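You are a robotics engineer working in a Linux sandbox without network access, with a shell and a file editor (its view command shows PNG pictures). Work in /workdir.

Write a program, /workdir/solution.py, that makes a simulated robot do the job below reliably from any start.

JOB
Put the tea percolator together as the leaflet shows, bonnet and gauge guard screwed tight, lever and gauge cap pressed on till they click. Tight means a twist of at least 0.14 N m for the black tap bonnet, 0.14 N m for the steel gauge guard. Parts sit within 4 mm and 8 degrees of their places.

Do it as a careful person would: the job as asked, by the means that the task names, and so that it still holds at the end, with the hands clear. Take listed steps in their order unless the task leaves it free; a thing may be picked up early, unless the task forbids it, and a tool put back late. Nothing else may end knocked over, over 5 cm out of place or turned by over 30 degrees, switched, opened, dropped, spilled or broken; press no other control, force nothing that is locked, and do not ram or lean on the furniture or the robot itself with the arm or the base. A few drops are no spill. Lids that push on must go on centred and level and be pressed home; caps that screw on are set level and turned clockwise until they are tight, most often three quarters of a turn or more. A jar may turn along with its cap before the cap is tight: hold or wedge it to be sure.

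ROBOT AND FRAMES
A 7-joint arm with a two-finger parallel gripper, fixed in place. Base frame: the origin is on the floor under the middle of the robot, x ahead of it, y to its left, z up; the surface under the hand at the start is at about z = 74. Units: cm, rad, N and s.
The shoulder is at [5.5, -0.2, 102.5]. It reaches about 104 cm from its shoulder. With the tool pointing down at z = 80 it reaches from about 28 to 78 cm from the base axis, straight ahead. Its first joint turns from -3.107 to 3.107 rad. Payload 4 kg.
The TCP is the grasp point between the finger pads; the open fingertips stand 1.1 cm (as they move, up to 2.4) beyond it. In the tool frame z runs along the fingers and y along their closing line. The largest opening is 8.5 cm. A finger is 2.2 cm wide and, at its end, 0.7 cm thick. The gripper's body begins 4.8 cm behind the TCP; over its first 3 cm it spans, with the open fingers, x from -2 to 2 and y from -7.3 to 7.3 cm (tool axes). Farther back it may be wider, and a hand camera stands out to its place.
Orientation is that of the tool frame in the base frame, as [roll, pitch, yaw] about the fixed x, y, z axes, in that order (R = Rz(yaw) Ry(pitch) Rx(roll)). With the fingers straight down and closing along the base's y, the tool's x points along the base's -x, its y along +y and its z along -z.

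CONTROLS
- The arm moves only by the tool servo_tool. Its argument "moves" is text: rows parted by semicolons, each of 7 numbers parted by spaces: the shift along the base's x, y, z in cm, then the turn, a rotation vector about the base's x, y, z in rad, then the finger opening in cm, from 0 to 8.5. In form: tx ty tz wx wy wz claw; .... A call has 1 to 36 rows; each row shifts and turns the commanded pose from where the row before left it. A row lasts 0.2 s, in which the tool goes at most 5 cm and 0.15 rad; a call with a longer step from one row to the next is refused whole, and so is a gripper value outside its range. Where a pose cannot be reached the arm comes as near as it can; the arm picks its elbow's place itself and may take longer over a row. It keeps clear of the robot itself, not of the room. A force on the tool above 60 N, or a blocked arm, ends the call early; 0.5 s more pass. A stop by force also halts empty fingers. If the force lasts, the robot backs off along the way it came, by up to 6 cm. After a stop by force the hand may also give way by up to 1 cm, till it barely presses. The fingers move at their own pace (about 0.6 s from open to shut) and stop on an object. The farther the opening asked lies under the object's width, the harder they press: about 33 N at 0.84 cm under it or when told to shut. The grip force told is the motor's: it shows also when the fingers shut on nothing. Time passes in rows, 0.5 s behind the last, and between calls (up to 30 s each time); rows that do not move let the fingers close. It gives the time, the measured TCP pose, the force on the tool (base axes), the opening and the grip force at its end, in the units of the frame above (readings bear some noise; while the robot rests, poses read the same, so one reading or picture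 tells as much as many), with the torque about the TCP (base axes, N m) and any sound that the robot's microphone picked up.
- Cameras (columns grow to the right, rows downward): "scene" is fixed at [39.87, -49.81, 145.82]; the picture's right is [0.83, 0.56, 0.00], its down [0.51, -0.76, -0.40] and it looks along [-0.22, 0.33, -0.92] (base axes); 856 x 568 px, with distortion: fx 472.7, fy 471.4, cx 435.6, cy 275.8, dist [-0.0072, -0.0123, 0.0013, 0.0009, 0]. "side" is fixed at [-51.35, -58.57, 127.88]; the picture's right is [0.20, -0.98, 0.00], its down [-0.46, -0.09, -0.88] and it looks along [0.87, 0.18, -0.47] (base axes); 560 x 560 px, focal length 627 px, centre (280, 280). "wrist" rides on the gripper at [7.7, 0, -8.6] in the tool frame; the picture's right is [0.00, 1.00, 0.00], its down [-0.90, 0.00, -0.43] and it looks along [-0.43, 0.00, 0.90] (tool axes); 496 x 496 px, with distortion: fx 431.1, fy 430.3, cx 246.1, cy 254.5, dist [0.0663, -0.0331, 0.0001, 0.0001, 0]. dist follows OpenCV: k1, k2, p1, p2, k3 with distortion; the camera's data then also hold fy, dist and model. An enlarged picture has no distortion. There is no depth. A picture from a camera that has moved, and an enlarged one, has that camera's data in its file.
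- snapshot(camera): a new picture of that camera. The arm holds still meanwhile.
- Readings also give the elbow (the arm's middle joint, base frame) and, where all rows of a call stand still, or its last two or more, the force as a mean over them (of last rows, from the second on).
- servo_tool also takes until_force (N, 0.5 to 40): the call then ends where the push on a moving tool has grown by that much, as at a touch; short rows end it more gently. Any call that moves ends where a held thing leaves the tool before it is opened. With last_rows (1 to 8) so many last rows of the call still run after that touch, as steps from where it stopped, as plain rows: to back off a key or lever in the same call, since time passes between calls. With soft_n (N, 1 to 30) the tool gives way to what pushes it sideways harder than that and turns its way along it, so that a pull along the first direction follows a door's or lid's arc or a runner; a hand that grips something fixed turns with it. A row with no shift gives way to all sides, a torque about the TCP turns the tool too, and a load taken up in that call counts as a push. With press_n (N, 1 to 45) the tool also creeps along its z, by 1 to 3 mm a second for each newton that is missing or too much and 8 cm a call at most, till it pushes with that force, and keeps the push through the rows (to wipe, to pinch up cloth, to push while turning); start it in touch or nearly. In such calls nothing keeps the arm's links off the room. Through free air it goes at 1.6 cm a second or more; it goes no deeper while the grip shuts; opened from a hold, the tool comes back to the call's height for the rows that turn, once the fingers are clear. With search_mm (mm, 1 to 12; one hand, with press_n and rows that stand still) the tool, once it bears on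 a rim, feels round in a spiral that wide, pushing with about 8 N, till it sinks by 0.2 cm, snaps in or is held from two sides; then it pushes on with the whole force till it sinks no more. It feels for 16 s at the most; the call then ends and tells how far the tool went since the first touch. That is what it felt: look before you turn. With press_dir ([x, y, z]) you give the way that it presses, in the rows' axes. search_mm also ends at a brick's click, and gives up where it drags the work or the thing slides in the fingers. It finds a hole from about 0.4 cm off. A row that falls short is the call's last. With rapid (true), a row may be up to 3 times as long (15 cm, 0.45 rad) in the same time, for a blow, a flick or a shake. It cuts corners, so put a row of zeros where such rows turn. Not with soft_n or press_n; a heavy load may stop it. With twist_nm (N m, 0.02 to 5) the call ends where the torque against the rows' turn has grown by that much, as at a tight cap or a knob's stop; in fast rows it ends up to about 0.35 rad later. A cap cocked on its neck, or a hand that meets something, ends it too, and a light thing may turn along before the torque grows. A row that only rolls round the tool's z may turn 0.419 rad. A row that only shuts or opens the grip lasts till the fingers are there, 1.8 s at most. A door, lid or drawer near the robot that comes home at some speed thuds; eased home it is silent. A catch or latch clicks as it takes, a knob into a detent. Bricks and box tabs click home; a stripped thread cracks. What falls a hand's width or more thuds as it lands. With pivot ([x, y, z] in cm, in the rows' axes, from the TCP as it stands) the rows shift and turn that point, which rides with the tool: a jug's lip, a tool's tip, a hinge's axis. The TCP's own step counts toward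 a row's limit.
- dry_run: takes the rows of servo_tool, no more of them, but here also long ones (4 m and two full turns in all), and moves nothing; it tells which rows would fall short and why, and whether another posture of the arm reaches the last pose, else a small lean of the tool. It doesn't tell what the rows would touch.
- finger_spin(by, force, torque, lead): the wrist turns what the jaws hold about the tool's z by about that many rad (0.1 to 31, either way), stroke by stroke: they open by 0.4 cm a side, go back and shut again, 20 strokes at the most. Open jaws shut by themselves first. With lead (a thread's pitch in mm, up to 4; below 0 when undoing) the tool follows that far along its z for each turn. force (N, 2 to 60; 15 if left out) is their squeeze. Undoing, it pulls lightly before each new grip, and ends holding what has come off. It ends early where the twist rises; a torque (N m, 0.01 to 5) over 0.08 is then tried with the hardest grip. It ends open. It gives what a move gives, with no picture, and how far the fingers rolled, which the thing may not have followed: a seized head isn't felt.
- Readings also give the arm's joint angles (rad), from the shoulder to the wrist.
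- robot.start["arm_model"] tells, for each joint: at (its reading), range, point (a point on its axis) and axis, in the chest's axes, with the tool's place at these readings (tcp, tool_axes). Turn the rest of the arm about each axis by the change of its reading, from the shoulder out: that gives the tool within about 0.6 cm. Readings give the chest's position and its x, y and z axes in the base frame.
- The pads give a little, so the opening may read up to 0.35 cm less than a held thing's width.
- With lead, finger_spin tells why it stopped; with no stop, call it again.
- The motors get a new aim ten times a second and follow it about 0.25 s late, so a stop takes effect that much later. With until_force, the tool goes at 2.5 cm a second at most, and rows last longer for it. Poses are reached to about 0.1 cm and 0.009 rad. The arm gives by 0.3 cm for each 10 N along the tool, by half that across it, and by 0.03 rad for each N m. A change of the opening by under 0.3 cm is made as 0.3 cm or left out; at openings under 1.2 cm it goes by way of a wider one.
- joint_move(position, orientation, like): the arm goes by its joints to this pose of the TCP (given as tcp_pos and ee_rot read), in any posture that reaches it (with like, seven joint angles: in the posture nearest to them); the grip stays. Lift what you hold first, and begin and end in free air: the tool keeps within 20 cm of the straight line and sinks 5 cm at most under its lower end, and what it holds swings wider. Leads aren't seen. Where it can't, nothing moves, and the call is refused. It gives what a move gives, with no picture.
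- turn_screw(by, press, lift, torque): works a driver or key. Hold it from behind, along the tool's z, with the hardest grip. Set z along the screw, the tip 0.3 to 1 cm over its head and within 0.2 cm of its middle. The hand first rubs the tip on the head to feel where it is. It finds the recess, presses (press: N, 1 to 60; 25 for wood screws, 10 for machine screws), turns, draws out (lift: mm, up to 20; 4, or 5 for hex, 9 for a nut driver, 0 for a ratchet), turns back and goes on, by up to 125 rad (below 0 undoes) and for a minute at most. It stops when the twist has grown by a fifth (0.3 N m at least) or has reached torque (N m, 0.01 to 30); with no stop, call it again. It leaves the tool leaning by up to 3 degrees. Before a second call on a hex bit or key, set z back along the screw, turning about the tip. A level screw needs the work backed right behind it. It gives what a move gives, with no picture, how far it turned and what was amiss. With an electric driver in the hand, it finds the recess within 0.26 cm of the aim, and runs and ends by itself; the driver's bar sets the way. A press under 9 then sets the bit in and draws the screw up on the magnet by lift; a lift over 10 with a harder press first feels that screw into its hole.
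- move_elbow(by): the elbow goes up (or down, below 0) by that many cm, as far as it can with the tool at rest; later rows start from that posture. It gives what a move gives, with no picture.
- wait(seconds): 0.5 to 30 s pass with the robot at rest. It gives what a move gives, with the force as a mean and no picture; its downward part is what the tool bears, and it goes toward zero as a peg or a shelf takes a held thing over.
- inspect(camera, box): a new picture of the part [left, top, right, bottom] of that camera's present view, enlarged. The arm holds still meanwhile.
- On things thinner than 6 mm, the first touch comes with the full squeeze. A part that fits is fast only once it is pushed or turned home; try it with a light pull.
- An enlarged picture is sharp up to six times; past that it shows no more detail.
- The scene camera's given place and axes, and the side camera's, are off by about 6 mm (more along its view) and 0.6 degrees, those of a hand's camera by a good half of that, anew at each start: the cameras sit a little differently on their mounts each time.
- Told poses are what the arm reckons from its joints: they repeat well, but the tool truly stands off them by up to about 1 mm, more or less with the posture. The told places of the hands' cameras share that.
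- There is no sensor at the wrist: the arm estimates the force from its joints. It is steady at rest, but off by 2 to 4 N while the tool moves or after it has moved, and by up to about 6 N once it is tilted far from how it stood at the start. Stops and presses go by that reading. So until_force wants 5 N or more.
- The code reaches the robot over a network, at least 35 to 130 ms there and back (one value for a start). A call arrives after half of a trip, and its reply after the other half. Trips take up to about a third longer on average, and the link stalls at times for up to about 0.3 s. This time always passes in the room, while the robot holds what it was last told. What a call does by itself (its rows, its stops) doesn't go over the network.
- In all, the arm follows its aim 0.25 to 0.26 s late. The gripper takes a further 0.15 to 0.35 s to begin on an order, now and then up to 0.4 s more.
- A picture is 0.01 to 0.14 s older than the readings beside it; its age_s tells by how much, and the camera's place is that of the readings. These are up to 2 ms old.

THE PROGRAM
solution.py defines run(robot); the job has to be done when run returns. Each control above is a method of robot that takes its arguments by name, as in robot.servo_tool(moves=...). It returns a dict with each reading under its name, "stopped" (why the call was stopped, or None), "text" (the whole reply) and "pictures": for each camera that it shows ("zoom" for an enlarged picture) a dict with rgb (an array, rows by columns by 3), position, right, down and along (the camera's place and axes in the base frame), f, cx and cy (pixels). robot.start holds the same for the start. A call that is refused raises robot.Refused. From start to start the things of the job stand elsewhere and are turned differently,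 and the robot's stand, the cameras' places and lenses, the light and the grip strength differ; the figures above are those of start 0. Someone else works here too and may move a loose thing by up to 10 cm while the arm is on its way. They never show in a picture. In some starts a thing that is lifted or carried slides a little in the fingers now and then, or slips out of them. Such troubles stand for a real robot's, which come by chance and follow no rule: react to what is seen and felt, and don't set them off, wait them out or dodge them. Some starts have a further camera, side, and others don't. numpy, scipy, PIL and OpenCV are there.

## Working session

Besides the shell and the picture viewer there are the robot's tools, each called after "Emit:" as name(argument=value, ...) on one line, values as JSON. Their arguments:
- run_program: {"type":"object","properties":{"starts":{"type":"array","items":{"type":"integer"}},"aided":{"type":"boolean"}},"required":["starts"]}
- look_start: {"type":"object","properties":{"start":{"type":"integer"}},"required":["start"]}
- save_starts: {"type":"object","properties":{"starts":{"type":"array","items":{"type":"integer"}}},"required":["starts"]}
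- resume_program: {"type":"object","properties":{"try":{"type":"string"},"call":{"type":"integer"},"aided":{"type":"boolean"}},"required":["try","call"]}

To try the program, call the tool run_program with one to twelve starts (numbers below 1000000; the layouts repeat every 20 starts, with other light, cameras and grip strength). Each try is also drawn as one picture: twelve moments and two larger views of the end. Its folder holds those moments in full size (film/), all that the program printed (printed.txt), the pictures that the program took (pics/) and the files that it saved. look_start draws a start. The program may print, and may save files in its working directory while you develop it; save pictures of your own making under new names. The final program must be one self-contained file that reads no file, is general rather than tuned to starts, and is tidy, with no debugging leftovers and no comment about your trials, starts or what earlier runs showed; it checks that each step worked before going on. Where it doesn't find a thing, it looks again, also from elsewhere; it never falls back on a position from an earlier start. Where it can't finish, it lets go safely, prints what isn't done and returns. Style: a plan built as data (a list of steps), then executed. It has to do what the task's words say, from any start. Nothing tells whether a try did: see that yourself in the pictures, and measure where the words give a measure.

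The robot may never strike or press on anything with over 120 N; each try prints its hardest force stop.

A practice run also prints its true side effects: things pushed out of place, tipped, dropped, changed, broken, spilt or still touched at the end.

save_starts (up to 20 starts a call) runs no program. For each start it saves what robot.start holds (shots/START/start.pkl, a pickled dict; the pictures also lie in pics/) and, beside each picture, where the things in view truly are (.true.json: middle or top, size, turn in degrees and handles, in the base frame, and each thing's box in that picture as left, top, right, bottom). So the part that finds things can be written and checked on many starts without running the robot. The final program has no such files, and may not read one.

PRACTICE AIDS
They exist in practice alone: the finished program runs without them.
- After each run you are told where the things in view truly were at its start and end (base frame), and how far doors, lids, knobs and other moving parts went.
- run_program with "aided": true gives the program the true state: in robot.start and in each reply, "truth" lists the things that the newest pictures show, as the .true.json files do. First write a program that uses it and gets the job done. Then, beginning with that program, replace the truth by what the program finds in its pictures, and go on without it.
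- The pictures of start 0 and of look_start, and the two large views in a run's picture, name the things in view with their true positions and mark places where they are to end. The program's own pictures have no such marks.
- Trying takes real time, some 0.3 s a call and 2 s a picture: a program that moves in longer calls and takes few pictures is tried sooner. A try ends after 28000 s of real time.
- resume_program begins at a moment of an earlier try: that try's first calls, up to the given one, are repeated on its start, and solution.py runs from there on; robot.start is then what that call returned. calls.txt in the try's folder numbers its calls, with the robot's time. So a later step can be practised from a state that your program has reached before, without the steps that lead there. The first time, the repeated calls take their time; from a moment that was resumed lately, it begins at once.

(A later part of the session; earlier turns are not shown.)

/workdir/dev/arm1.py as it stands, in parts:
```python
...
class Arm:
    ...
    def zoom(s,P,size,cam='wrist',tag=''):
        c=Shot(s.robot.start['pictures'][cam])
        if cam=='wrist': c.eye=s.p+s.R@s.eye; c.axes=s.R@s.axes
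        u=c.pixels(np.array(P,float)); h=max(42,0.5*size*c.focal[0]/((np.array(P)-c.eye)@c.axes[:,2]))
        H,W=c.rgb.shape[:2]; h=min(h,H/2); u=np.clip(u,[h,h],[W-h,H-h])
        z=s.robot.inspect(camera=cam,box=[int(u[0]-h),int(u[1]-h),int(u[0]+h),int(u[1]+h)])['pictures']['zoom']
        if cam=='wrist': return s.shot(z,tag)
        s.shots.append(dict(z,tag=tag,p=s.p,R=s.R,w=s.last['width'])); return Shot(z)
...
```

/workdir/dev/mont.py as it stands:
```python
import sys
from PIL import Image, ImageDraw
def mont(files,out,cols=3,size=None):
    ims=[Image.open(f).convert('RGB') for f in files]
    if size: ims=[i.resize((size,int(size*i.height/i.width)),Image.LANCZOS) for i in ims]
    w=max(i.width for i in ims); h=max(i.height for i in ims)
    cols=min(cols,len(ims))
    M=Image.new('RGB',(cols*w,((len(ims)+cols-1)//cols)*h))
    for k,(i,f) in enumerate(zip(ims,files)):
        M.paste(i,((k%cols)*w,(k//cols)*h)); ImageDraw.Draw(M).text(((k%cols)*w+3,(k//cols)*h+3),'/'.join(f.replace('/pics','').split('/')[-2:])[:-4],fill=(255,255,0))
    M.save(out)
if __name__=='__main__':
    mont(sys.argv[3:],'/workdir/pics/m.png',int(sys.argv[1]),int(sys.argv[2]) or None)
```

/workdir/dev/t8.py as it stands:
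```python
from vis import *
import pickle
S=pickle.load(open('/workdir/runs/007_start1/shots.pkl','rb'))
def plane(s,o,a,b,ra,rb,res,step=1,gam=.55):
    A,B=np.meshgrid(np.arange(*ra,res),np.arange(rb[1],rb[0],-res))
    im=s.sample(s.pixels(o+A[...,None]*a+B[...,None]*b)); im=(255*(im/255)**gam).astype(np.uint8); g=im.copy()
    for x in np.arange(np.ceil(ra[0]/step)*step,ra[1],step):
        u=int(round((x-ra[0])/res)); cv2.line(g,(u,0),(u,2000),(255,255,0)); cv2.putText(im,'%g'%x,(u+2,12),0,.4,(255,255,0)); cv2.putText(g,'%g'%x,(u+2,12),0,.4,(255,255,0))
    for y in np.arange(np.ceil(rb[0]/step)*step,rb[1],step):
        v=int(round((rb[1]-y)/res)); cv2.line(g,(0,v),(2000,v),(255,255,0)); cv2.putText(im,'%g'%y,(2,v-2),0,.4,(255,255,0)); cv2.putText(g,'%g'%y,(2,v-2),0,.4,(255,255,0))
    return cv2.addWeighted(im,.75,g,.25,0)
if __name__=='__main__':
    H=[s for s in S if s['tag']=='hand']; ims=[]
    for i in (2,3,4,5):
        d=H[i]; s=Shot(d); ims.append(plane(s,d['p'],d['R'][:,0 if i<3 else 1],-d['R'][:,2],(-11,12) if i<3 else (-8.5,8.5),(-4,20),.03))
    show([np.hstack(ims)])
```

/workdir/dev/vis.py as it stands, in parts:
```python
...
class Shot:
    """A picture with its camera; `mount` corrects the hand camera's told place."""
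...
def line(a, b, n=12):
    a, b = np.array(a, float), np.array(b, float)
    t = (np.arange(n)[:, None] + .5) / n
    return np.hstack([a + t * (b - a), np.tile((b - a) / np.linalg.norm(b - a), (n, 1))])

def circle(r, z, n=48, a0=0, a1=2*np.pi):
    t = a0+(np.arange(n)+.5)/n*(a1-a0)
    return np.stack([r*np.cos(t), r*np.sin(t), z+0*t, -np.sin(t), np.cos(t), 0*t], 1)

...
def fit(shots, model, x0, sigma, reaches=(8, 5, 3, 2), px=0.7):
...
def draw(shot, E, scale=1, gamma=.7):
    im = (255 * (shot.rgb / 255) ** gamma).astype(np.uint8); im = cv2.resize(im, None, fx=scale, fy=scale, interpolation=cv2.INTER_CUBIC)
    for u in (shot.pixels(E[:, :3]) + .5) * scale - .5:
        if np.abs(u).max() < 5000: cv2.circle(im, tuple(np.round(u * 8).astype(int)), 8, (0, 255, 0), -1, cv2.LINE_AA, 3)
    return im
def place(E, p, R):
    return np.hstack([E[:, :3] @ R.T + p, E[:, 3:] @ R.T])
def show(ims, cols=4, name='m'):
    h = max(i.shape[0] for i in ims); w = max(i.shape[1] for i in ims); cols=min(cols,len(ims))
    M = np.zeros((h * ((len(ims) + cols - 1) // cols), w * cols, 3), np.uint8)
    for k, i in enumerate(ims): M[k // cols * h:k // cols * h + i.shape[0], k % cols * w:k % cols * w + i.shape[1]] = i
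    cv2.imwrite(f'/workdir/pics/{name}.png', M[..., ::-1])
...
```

View /workdir/start0/pics/000_scene.png

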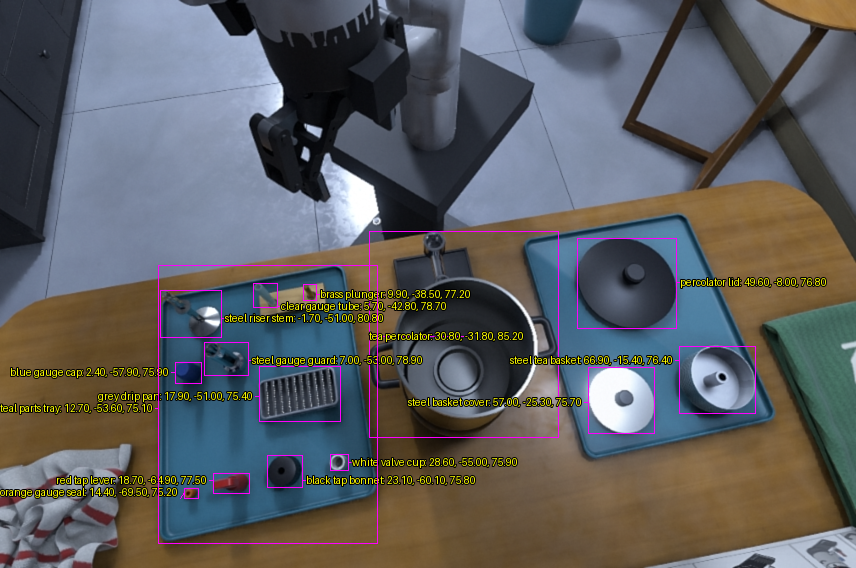

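```bash
cd /workdir; python3 -c "
import pickle,numpy as np
for r in ['004_start1','005_start1','005_start3','005_start17','007_start1']:
    S=pickle.load(open(f'runs/{r}/shots.pkl','rb')); print(r,[(i,s['tag']) for i,s in enumerate(S)])
"; cat solution.py | tail -40; ls runs/005_start1 runs/005_start1/pics | head -60; cat runs/007_start1/calls.txt | head; python3 -c "
import pickle,json
d=pickle.load(open('/workdir/shots/1/start.pkl','rb')); print(d.keys()); print(json.load(open('/workdir/shots/1/pics/000_scene.true.json')))"
```

```text
004_start1 [(0, ''), (1, 'tap'), (2, 'gauge'), (3, ''), (4, 'tap'), (5, 'gauge'), (6, 'bay'), (7, ''), (8, 'tap'), (9, 'gauge'), (10, ''), (11, 'well'), (12, 'cup'), (13, 'bonnet'), (14, 'lever'), (15, 'seal'), (16, 'cap'), (17, 'stem'), (18, 'guard'), (19, 'tube'), (20, 'plunger'), (21, 'pan')]
005_start1 [(0, 'fing'), (1, 'fing'), (2, 'fing'), (3, 'fing'), (4, 'fing'), (5, 'fing'), (6, 'fing'), (7, 'fing'), (8, 'fing'), (9, 'fing'), (10, 'tap'), (11, 'tap'), (12, 'gauge'), (13, 'tap'), (14, 'gauge'), (15, 'tap'), (16, 'gauge'), (17, 'tap'), (18, 'gauge'), (19, 'tap'), (20, 'gauge'), (21, 'tap'), (22, 'gauge'), (23, 'tap'), (24, 'gauge'), (25, 'tap'), (26, 'gauge'), (27, 'tap'), (28, 'tap'), (29, 'gauge'), (30, 'tap'), (31, 'gauge'), (32, 'tap'), (33, 'gauge'), (34, 'tap'), (35, 'gauge'), (36, 'tap'), (37, 'gauge'), (38, 'tap'), (39, 'gauge'), (40, 'well'), (41, 'rim'), (42, 'well'), (43, 'rim'), (44, 'well'), (45, 'rim'), (46, 'well'), (47, 'rim')]
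005_start3 [(0, 'fing'), (1, 'fing'), (2, 'fing'), (3, 'fing'), (4, 'fing'), (5, 'fing'), (6, 'fing'), (7, 'fing'), (8, 'fing'), (9, 'fing'), (10, 'tap'), (11, 'tap'), (12, 'gauge'), (13, 'tap'), (14, 'gauge'), (15, 'tap'), (16, 'gauge'), (17, 'tap'), (18, 'gauge'), (19, 'tap'), (20, 'gauge'), (21, 'tap'), (22, 'gauge'), (23, 'tap'), (24, 'gauge'), (25, 'tap'), (26, 'gauge'), (27, 'tap'), (28, 'tap'), (29, 'gauge'), (30, 'tap'), (31, 'gauge'), (32, 'tap'), (33, 'gauge'), (34, 'tap'), (35, 'gauge'), (36, 'tap'), (37, 'gauge'), (38, 'tap'), (39, 'gauge'), (40, 'well'), (41, 'rim'), (42, 'well'), (43, 'rim'), (44, 'well'), (45, 'rim'), (46, 'well'), (47, 'rim')]
005_start17 [(0, 'fing'), (1, 'fing'), (2, 'fing'), (3, 'fing'), (4, 'fing'), (5, 'fing'), (6, 'fing'), (7, 'fing'), (8, 'fing'), (9, 'fing'), (10, 'tap'), (11, 'tap'), (12, 'gauge'), (13, 'tap'), (14, 'gauge'), (15, 'tap'), (16, 'gauge'), (17, 'tap'), (18, 'gauge'), (19, 'tap'), (20, 'gauge'), (21, 'tap'), (22, 'gauge'), (23, 'tap'), (24, 'gauge'), (25, 'tap'), (26, 'gauge'), (27, 'tap'), (28, 'tap'), (29, 'gauge'), (30, 'tap'), (31, 'gauge'), (32, 'tap'), (33, 'gauge'), (34, 'tap'), (35, 'gauge'), (36, 'tap'), (37, 'gauge'), (38, 'tap'), (39, 'gauge'), (40, 'well'), (41, 'rim'), (42, 'well'), (43, 'rim'), (44, 'well'), (45, 'rim'), (46, 'well'), (47, 'rim')]
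007_start1 [(0, 'fing'), (1, 'fing'), (2, 'fing'), (3, 'fing'), (4, 'hand'), (5, 'hand'), (6, 'hand'), (7, 'hand'), (8, 'hand'), (9, 'hand'), (10, 'cup'), (11, 'bonnet'), (12, 'lever'), (13, 'lever'), (14, 'seal'), (15, 'cap'), (16, 'stem'), (17, 'guard'), (18, 'tube'), (19, 'plunger'), (20, 'pan'), (21, 'lid'), (22, 'lid'), (23, 'basket'), (24, 'basket'), (25, 'cover'), (26, 'cover')]
    def calibrate(s):
        sh=[]
        for w in (5,8.5):
            s.go(s.cp,w=w); s.go(s.cp)
            sh+=[s.zoom(s.p+s.R@[1.1,k*(w/2+.3),0.3-(w>6)*.6],5,tag='fing') for k in (1,-1)]
        def model(x,c): return place(place(pads(c.w),x[:3],turn(x[3:6])),c.p,c.R)
        x=np.zeros(6); best=(-1,)
        for dv in np.arange(-1.2,1.21,.15):
            x[:3]=dv*np.array([-.55,0,.83]); r=[shift_search(c,model(x,c),70) for c in sh[:2]]
            sc=r[0][1]+r[1][1]-np.abs(r[0][0]-r[1][0]).sum()*.01
            if sc>best[0]: best=(sc,x[:3]+s.axes[:,:2]@(r[0][0]+r[1][0])/2*11.3/sh[0].focal[0])
        x[:3]=best[1]; x,e=fit(sh[:2],model,x,[.5,.5,.5,.006,.006,.006],(12,8,5)); x,e=fit(sh,model,x,[.5,.5,.5,.006,.006,.006],(6,3,2))
        Q=turn(x[3:]).T; s.eye=Q@(s.eye-x[:3]); s.axes=Q@s.axes
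        print('calib',np.round(s.eye,3),np.round(s.axes[:,2],4),round(best[0],2),[round(np.median(abs(r[w>.3])),2) for r,w in e])
    def view(s,P,az,tilt,dist,jump=True):
        R=tool(az,tilt); p=np.array(P)-R@(s.eye+dist*s.axes[:,2])
        return s.jump(p,R) if jump else s.go(p,R)
    def save(s): pickle.dump(s.shots,open('shots.pkl','wb'))
np.set_printoptions(suppress=True,linewidth=200)
LOG=open('log.txt','w')
def run(robot):
    a=Arm(robot); d=np.radians
    a.jump([42,-15,110],tool(d(-90))); a.calibrate()
    eye=robot.start['pictures']['side']['position']; M=np.array([30,-18,108.]); v=(M-eye)/np.linalg.norm(M-eye); z=np.array([0,0,-1.])+v*v[2]; z/=np.linalg.norm(z)
    for R in (np.array([np.cross(v,z),v,z]).T,np.array([v,np.cross(z,v),z]).T):
        a.jump(M+8*z,R)
        for w in (8.5,3,1.2):
            a.go(a.cp,w=w); a.go(a.cp); a.zoom(M,26,cam='side',tag='hand')
    a.go(a.cp,w=8.5)
    for n,P,sz,az,tilt in (('cup',[54.5,-9,75.9],5,-80,25),('bonnet',[54,-16.5,75.8],6,180-45,25),('lever',[54.2,-23,77.5],8,-110,25),('lever',[54.2,-23,77.5],8,-175,10),('seal',[54.2,-29.3,75.2],3,-120,25),
        ('cap',[37.5,-29.2,75.9],5,-90,30),('stem',[29.8,-27,80.8],15,-90,35),('guard',[37.5,-22.5,78.9],10,-60,30),('tube',[29.5,-16,78.7],10,-90,0),('plunger',[29.5,-10,77.2],7,-60,0),('pan',[44,-13.5,75.4],13,-90,-20)):
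        if n=='bonnet': az,tilt=-100,25
        try: a.view(P,d(az),d(tilt),32); a.zoom(P,sz,tag=n)
        except robot.Refused as e: print(n,e)
    a.go([*a.cp[:2],112])
    a.jump([40,37,110],tool(d(90)))
    for n,P,sz,az,tilt in (('lid',[35,37,76.8],18,110,30),('lid',[35,37,76.8],18,90,-20),('basket',[52.5,44,76.4],12,150,20),('basket',[52.5,44,76.4],12,90,-20),('cover',[52.5,30,75.7],12,130,25),('cover',[52.5,30,75.7],12,90,-20)):
        try: a.view(P,d(az),d(tilt),32); a.zoom(P,sz,tag=n)
        except robot.Refused as e: print(n,e)
    a.save()
runs/005_start1:
calls.txt
film
film.png
pics
printed.txt
shots.pkl
solution.py

runs/005_start1/pics:
000_scene.json
000_scene.png
000_side.json
000_side.png
000_wrist.json
000_wrist.png
008_wrist.json
008_wrist.png
009_zoom.json
009_zoom.png
010_zoom.json
010_zoom.png
014_wrist.json
014_wrist.png
015_zoom.json
015_zoom.png
016_zoom.json
016_zoom.png
019_wrist.json
019_wrist.png
020_zoom.json
020_zoom.png
024_wrist.json
024_wrist.png
025_zoom.json
025_zoom.png
027_zoom.json
027_zoom.png
030_zoom.json
030_zoom.png
031_zoom.json
031_zoom.png
033_zoom.json
033_zoom.png
034_zoom.json
034_zoom.png
036_zoom.json
036_zoom.png
037_zoom.json
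037_zoom.png
039_zoom.json
039_zoom.png
040_zoom.json
040_zoom.png
043_zoom.json
043_zoom.png
044_zoom.json
044_zoom.png
047_zoom.json
047_zoom.png
1 11.3 s joint_move
2 12.7 s servo_tool
3 13.5 s servo_tool
4 13.6 s inspect
5 13.7 s inspect
6 14.8 s servo_tool
7 15.6 s servo_tool
8 15.7 s inspect
9 15.8 s inspect
10 30.4 s joint_move
dict_keys(['stopped', 'text', 'clock', 'tcp_pos', 'ee_rot', 'contact_force', 'moment', 'width', 'gripper_force', 'joint angles', 'elbow', 'chest position', 'chest axes', 'pictures', 'arm_model'])
{'time_s': 0.0, 'things': [{'name': 'tea percolator', 'centre': [39.5, 9.0, 85.2], 'size': [21.9, 29.3, 22.5], 'yaw': -90.0, 'tilt': 0, 'foot_top_z': [74.0, 96.5], 'box': [532, 174, 649, 366]}, {'name': 'white valve cup', 'centre': [54.5, -9.0, 75.9], 'size': [1.9, 1.9, 3.0], 'yaw': -90.0, 'tilt': 0, 'foot_top_z': [74.4, 77.4]}, {'name': 'brass plunger', 'centre': [29.5, -10.0, 77.2], 'size': [1.2, 1.2, 5.6], 'yaw': -90.0, 'tilt': 0, 'foot_top_z': [74.4, 80.0], 'box': [685, 302, 700, 316]}, {'name': 'orange gauge seal', 'centre': [54.2, -29.3, 75.2], 'size': [1.2, 1.2, 1.6], 'yaw': -90.0, 'tilt': 0, 'foot_top_z': [74.4, 76.0], 'box': [689, 211, 697, 219]}, {'name': 'clear gauge tube', 'centre': [29.5, -16.0, 78.7], 'size': [1.2, 1.2, 8.6], 'yaw': -90.0, 'tilt': 0, 'foot_top_z': [74.4, 83.0], 'box': [709, 287, 736, 310]}, {'name': 'steel riser stem', 'centre': [29.8, -27.0, 80.8], 'size': [4.8, 4.8, 12.8], 'yaw': -90.0, 'tilt': 0, 'foot_top_z': [74.4, 87.2], 'box': [738, 262, 795, 307]}, {'name': 'steel tea basket', 'centre': [52.5, 44.0, 76.4], 'size': [9.1, 9.1, 4.0], 'yaw': -90.0, 'tilt': 0, 'foot_top_z': [74.4, 78.4], 'box': [388, 255, 430, 299]}, {'name': 'steel basket cover', 'centre': [52.5, 30.0, 75.7], 'size': [9.4, 9.4, 2.6], 'yaw': -90.0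, 'tilt': 0, 'foot_top_z': [74.4, 77.0], 'box': [450, 252, 491, 286]}, {'name': 'percolator lid', 'centre': [35.0, 37.0, 76.8], 'size': [15.6, 15.6, 4.9], 'yaw': -90.0, 'tilt': 0, 'foot_top_z': [74.4, 79.3], 'box': [424, 309, 503, 382]}, {'name': 'grey drip pan', 'centre': [44.0, -13.5, 75.4], 'size': [11.0, 5.6, 2.0], 'yaw': -90.0, 'tilt': 0, 'foot_top_z': [74.4, 76.4], 'box': [634, 242, 690, 273]}, {'name': 'black tap bonnet', 'centre': [54.0, -16.5, 75.8], 'size': [4.0, 4.0, 2.8], 'yaw': -90.0, 'tilt': 0, 'foot_top_z': [74.4, 77.2], 'box': [639, 214, 660, 233]}, {'name': 'red tap lever', 'centre': [54.2, -23.0, 77.5], 'size': [2.5, 2.3, 6.2], 'yaw': -90.0, 'tilt': 0, 'foot_top_z': [74.4, 80.6], 'box': [664, 202, 687, 225]}, {'name': 'steel gauge guard', 'centre': [37.5, -22.5, 78.9], 'size': [3.0, 3.0, 9.0], 'yaw': -90.0, 'tilt': 0, 'foot_top_z': [74.4, 83.4], 'box': [703, 246, 740, 280]}, {'name': 'blue gauge cap', 'centre': [37.5, -29.2, 75.9], 'size': [2.8, 2.8, 3.1], 'yaw': -90.0, 'tilt': 0, 'foot_top_z': [74.4, 77.5], 'box': [728, 258, 748, 273]}, {'name': 'teal parts tray', 'centre': [42.0, 37.0, 74.7], 'size': [29.0, 35.0, 1.4], 'yaw': -90.0, 'tilt': 0, 'foot_top_z': [74.0, 75.4], 'box': [372, 239, 550, 414]}]}
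```

```bash
cd /workdir; python3 dev/mont.py 3 496 $(ls runs/002_start1/pics/*.png | head -9); ls runs/002_start1/pics runs/003_start1/pics
```

```text
runs/002_start1/pics:
000_scene.json
000_scene.png
000_side.json
000_side.png
000_wrist.json
000_wrist.png
001_zoom.json
001_zoom.png
002_zoom.json
002_zoom.png
003_zoom.json
003_zoom.png
004_zoom.json
004_zoom.png
005_zoom.json
005_zoom.png

runs/003_start1/pics:
000_scene.json
000_scene.png
000_side.json
000_side.png
000_wrist.json
000_wrist.png
002_wrist.json
002_wrist.png
003_zoom.json
003_zoom.png
005_wrist.json
005_wrist.png
007_wrist.json
007_wrist.png
011_wrist.json
011_wrist.png
013_wrist.json
013_wrist.png
```

```bash
cd /workdir/dev; cat > u1.py <<'E'
from vis import *
import pickle
A=pickle.load(open('/workdir/runs/004_start1/shots.pkl','rb'));B=pickle.load(open('/workdir/runs/005_start1/shots.pkl','rb'))
ims=[(255*(s['rgb']/255.)**.6).astype(np.uint8) for s in [A[0],A[3],A[6],A[7],A[10],A[11],B[40],B[41]]]
show(ims,4)
E
python3 u1.py; cd ..; ls runs/002_start1/pics; python3 -c "
from PIL import Image
import glob
for f in sorted(glob.glob('runs/002_start1/pics/*zoom.png')): print(f,Image.open(f).size)"
```

```text
000_scene.json
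000_scene.png
000_side.json
000_side.png
000_wrist.json
000_wrist.png
001_zoom.json
001_zoom.png
002_zoom.json
002_zoom.png
003_zoom.json
003_zoom.png
004_zoom.json
004_zoom.png
005_zoom.json
005_zoom.png
runs/002_start1/pics/001_zoom.png (856, 569)
runs/002_start1/pics/002_zoom.png (856, 569)
runs/002_start1/pics/003_zoom.png (856, 569)
runs/002_start1/pics/004_zoom.png (856, 569)
runs/002_start1/pics/005_zoom.png (856, 569)
```

View /workdir/pics/m.png

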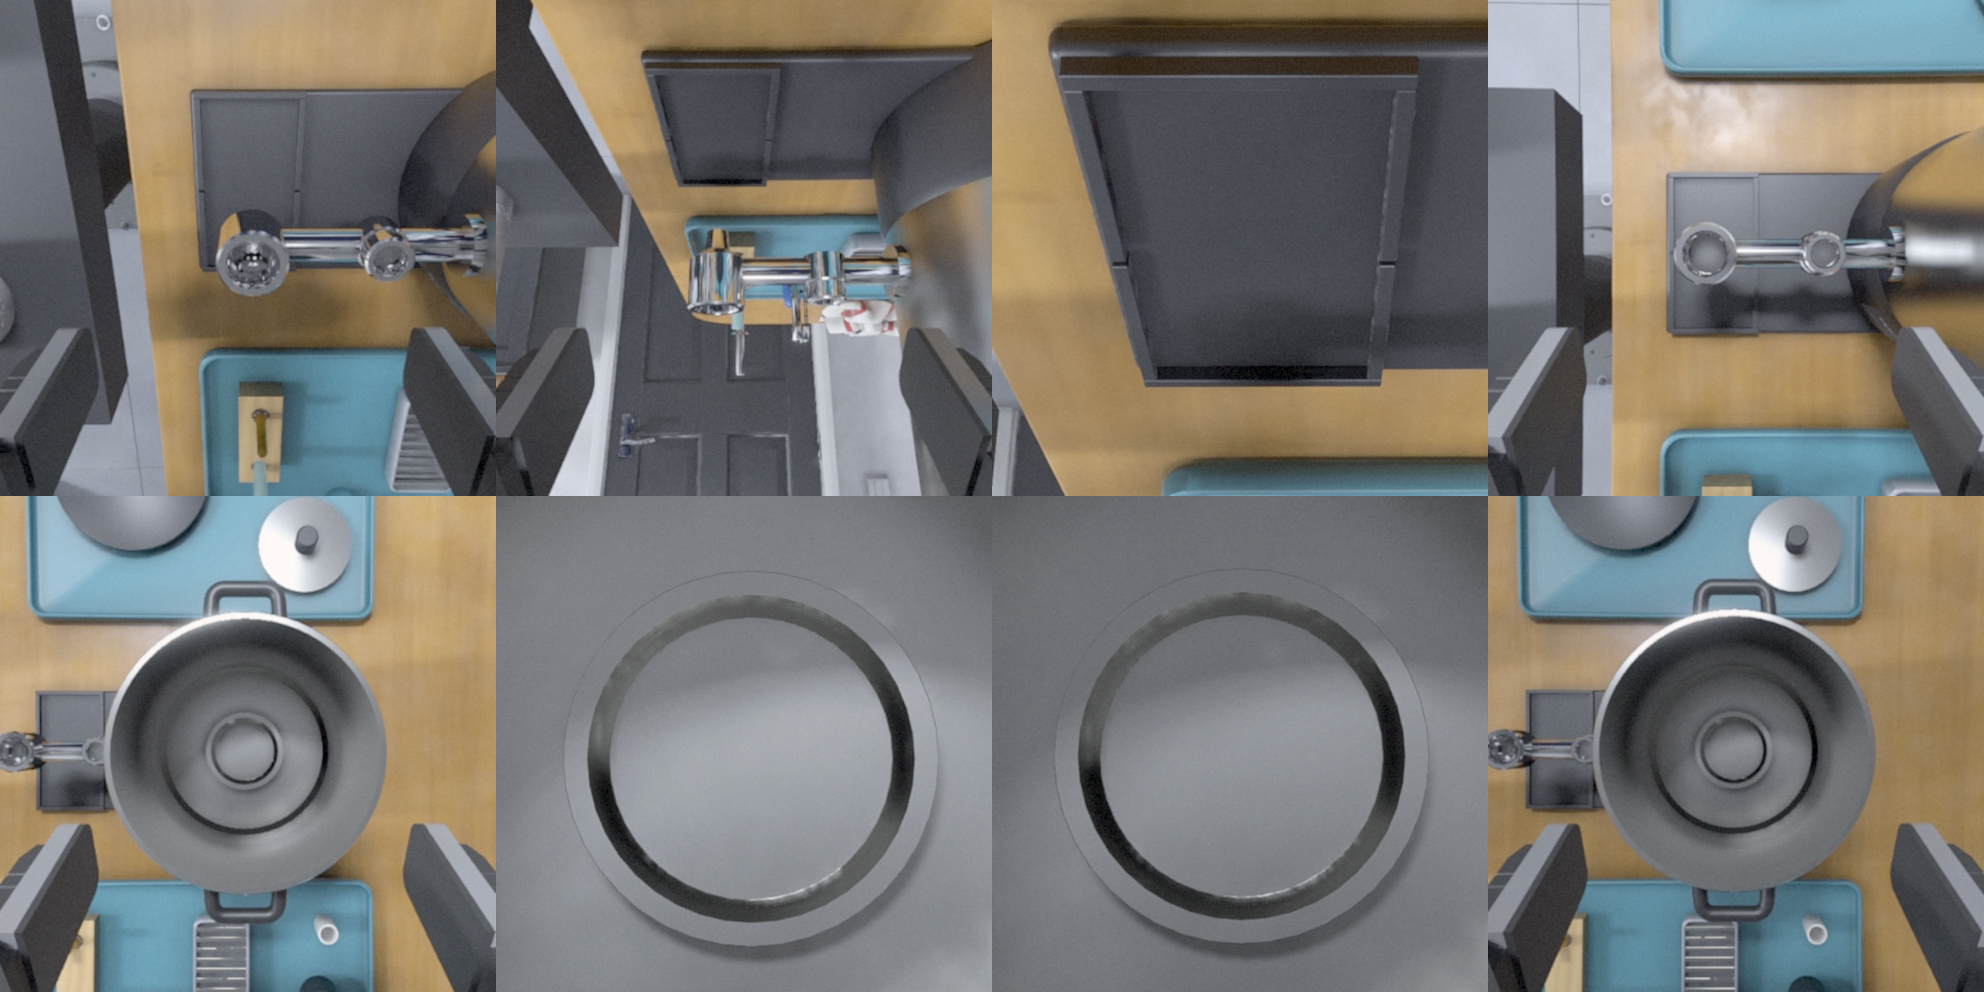

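```bash
cd /workdir/dev; head -3 ../runs/007_start1/printed.txt; cat > u2.py <<'E'
from vis import *
import pickle
from t8 import plane
A=pickle.load(open('/workdir/runs/004_start1/shots.pkl','rb'));B=pickle.load(open('/workdir/runs/005_start1/shots.pkl','rb'));C=pickle.load(open('/workdir/runs/007_start1/shots.pkl','rb'))
c=C[10]; eye=c['R'].T@(c['position']-c['p']); ax=c['R'].T@np.array([c['right'],c['down'],c['along']]).T
print(eye,ax)
def S(d):
    s=Shot(d); s.eye=d['p']+d['R']@eye; s.axes=d['R']@ax; s.p=d['p']; s.R=d['R']; return s
np.set_printoptions(suppress=True,precision=3)
if __name__=='__main__':
    rim=[S(B[i]) for i in (41,43,45,47)]; well=[S(B[i]) for i in (40,42,44,46)]
    for s in rim: print(s.eye,s.axes[:,2])
    def m(x,s): return place(np.vstack([circle(x[3],0,90),circle(x[4],0,90)]),x[:3],np.eye(3))
    x,e=fit(rim,m,[46.35,9,96.5,7.8,7.5],[.3,.3,.3,.2,.2],(6,4,3,2)); print('rim',x,[np.median(abs(r[w>.3])) for r,w in e])
    ims=[draw(s,m(x,s)) for s in rim]
    def m(x,s): return place(np.vstack([circle(x[3],0,90),circle(x[4],0,90)]),x[:3],np.eye(3))
    best=[]
    for z in np.arange(79,86,.5):
        k=(well[0].eye[2]-z)/well[0].focal[0]
        x,e=fit(well,m,[46.35,9,z,187*k,164*k],[.3,.3,.3,.2,.2],(10,6,3,2)); best.append((np.mean([np.mean(w*(abs(r)<1.5)) for r,w in e]),x)); print(best[-1])
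    x=max(best,key=lambda b:b[0])[1]
    ims+=[draw(s,m(x,s)) for s in well]; show(ims)
E
python3 u2.py
```

```text
calib [ 7.594 -0.192 -8.535] [-0.4293  0.0051  0.9032] 1.7 [np.float64(1.29), np.float64(1.59), np.float64(0.24), np.float64(0.19)]
[ 7.59437237 -0.1921453  -8.53490041] [[ 5.50460698e-04 -9.03168568e-01 -4.29285726e-01]
 [ 9.99985505e-01 -1.80212834e-03  5.07372656e-03]
 [-5.35605833e-03 -4.29282296e-01  9.03154484e-01]]
[ 46.185   9.175 119.908] [ 0.    -0.004 -1.   ]
[ 46.197  15.704 119.272] [ 0.002 -0.179 -0.984]
[ 53.226   9.11  119.3  ] [-0.183 -0.006 -0.983]
[ 46.519   2.084 119.27 ] [-0.005  0.187 -0.982]
rim [46.218  8.995 96.314  7.666  7.666] [np.float64(0.8520643138059294), np.float64(0.35949232842462786), np.float64(0.3216569617871895), np.float64(1.012920399209469)]
(np.float64(0.4497259388734913), array([46.201,  9.02 , 79.12 ,  3.628,  3.181]))
(np.float64(0.45309237532994745), array([46.202,  9.02 , 79.243,  3.617,  3.173]))
(np.float64(0.38651256814929297), array([46.224,  9.028, 79.937,  3.565,  3.094]))
(np.float64(0.46483836281893975), array([46.203,  9.026, 80.192,  3.534,  3.097]))
(np.float64(0.44932150999331566), array([46.204,  9.027, 80.356,  3.52 ,  3.085]))
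(np.float64(0.372147826461277), array([46.253,  9.016, 80.74 ,  3.45 ,  3.108]))
(np.float64(0.7244022617097254), array([46.258,  8.999, 82.881,  3.304,  2.887]))
(np.float64(0.721918056163827), array([46.257,  8.999, 82.88 ,  3.303,  2.887]))
(np.float64(0.7201582034457583), array([46.258,  8.999, 82.881,  3.303,  2.887]))
(np.float64(0.7233621638160318), array([46.258,  8.999, 82.882,  3.303,  2.887]))
(np.float64(0.7230206382388327), array([46.258,  8.999, 82.884,  3.303,  2.887]))
(np.float64(0.3180984868433241), array([46.271,  9.01 , 84.761,  3.086,  2.794]))
(np.float64(0.32938601768596387), array([46.229,  9.025, 84.849,  3.119,  2.762]))
(np.float64(0.3713330423526749), array([46.21 ,  9.04 , 85.005,  3.114,  2.721]))
```

View /workdir/pics/m.png

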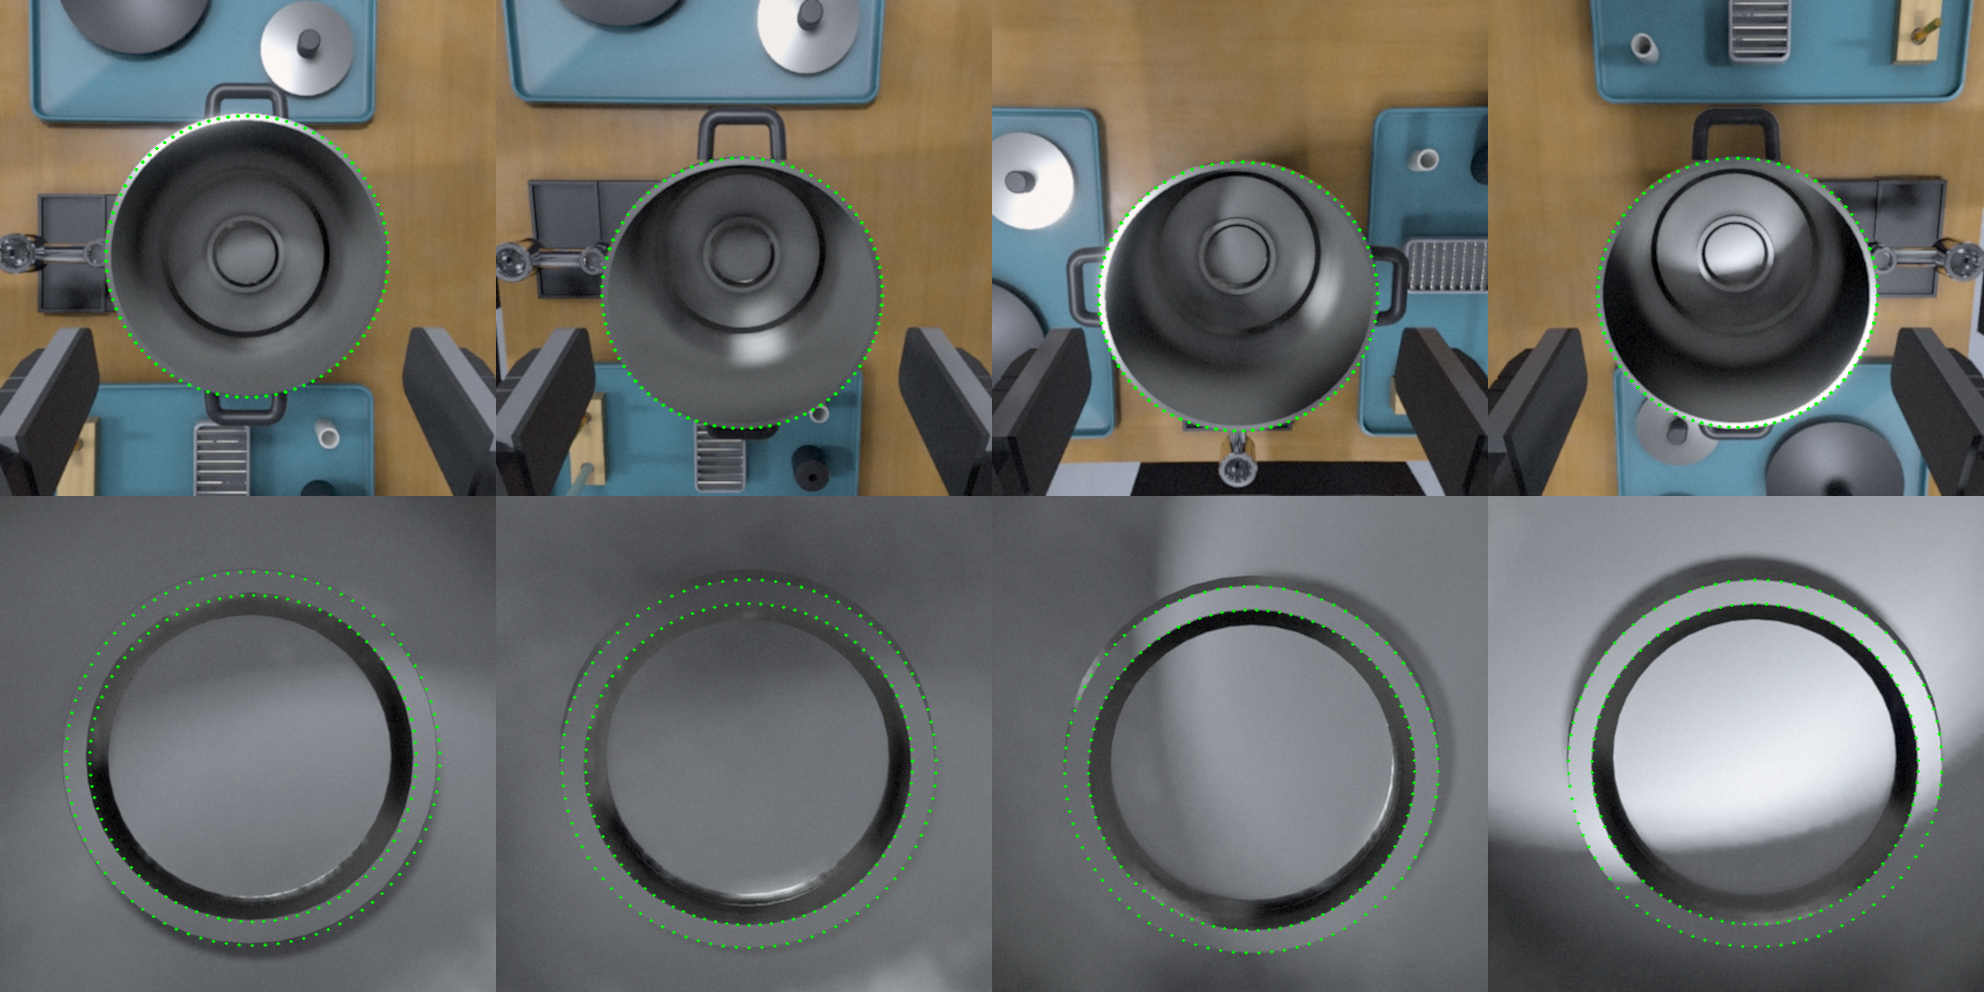

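```bash
cd /workdir/dev; cat > u3.py <<'E'
from u2 import *
sh=[S(A[i]) for i in (0,3,6,7)]
def rect(x0,x1,h,z):
    P=[[x0,-h,z],[x1,-h,z],[x1,h,z],[x0,h,z]]
    return np.vstack([line(P[i],P[(i+1)%4],24) for i in range(4)])
o=np.array([39.5,9,0.])
ims=[]
for z in (75.2,75.6,76.0):
  for s in (sh[0],sh[2],sh[3]):
    ims.append(plane(s,o+[0,0,z],np.array([1,0,0.]),np.array([0,1,0.]),(-16,-5),(-7.5,7.5),.025))
show(ims[3:6],3)
def m(x,s): return place(np.vstack([rect(x[0],x[1],x[2],x[3]),rect(x[0]+x[4],x[1]-x[4],x[2]-x[4],x[3])]),o,np.eye(3))
E
python3 u3.py
```

```text
[ 7.59437237 -0.1921453  -8.53490041] [[ 5.50460698e-04 -9.03168568e-01 -4.29285726e-01]
 [ 9.99985505e-01 -1.80212834e-03  5.07372656e-03]
 [-5.35605833e-03 -4.29282296e-01  9.03154484e-01]]
```

View /workdir/pics/m.png

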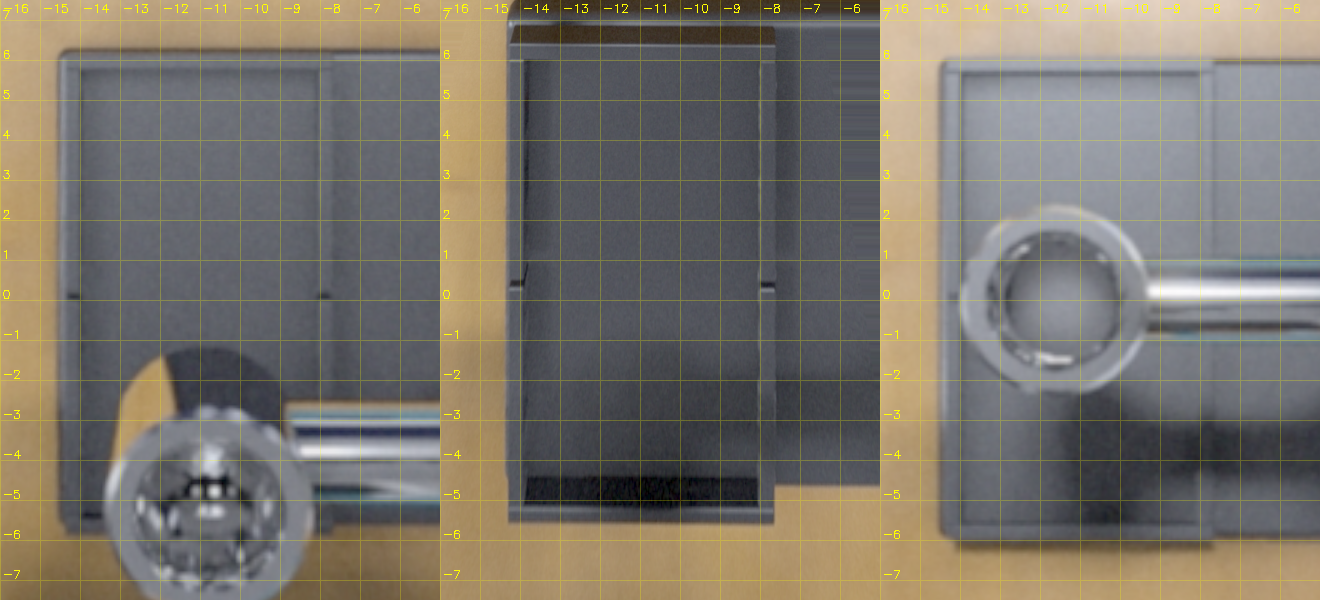

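```bash
cd /workdir/dev; python3 t8.py
```

```text
(no output)
```

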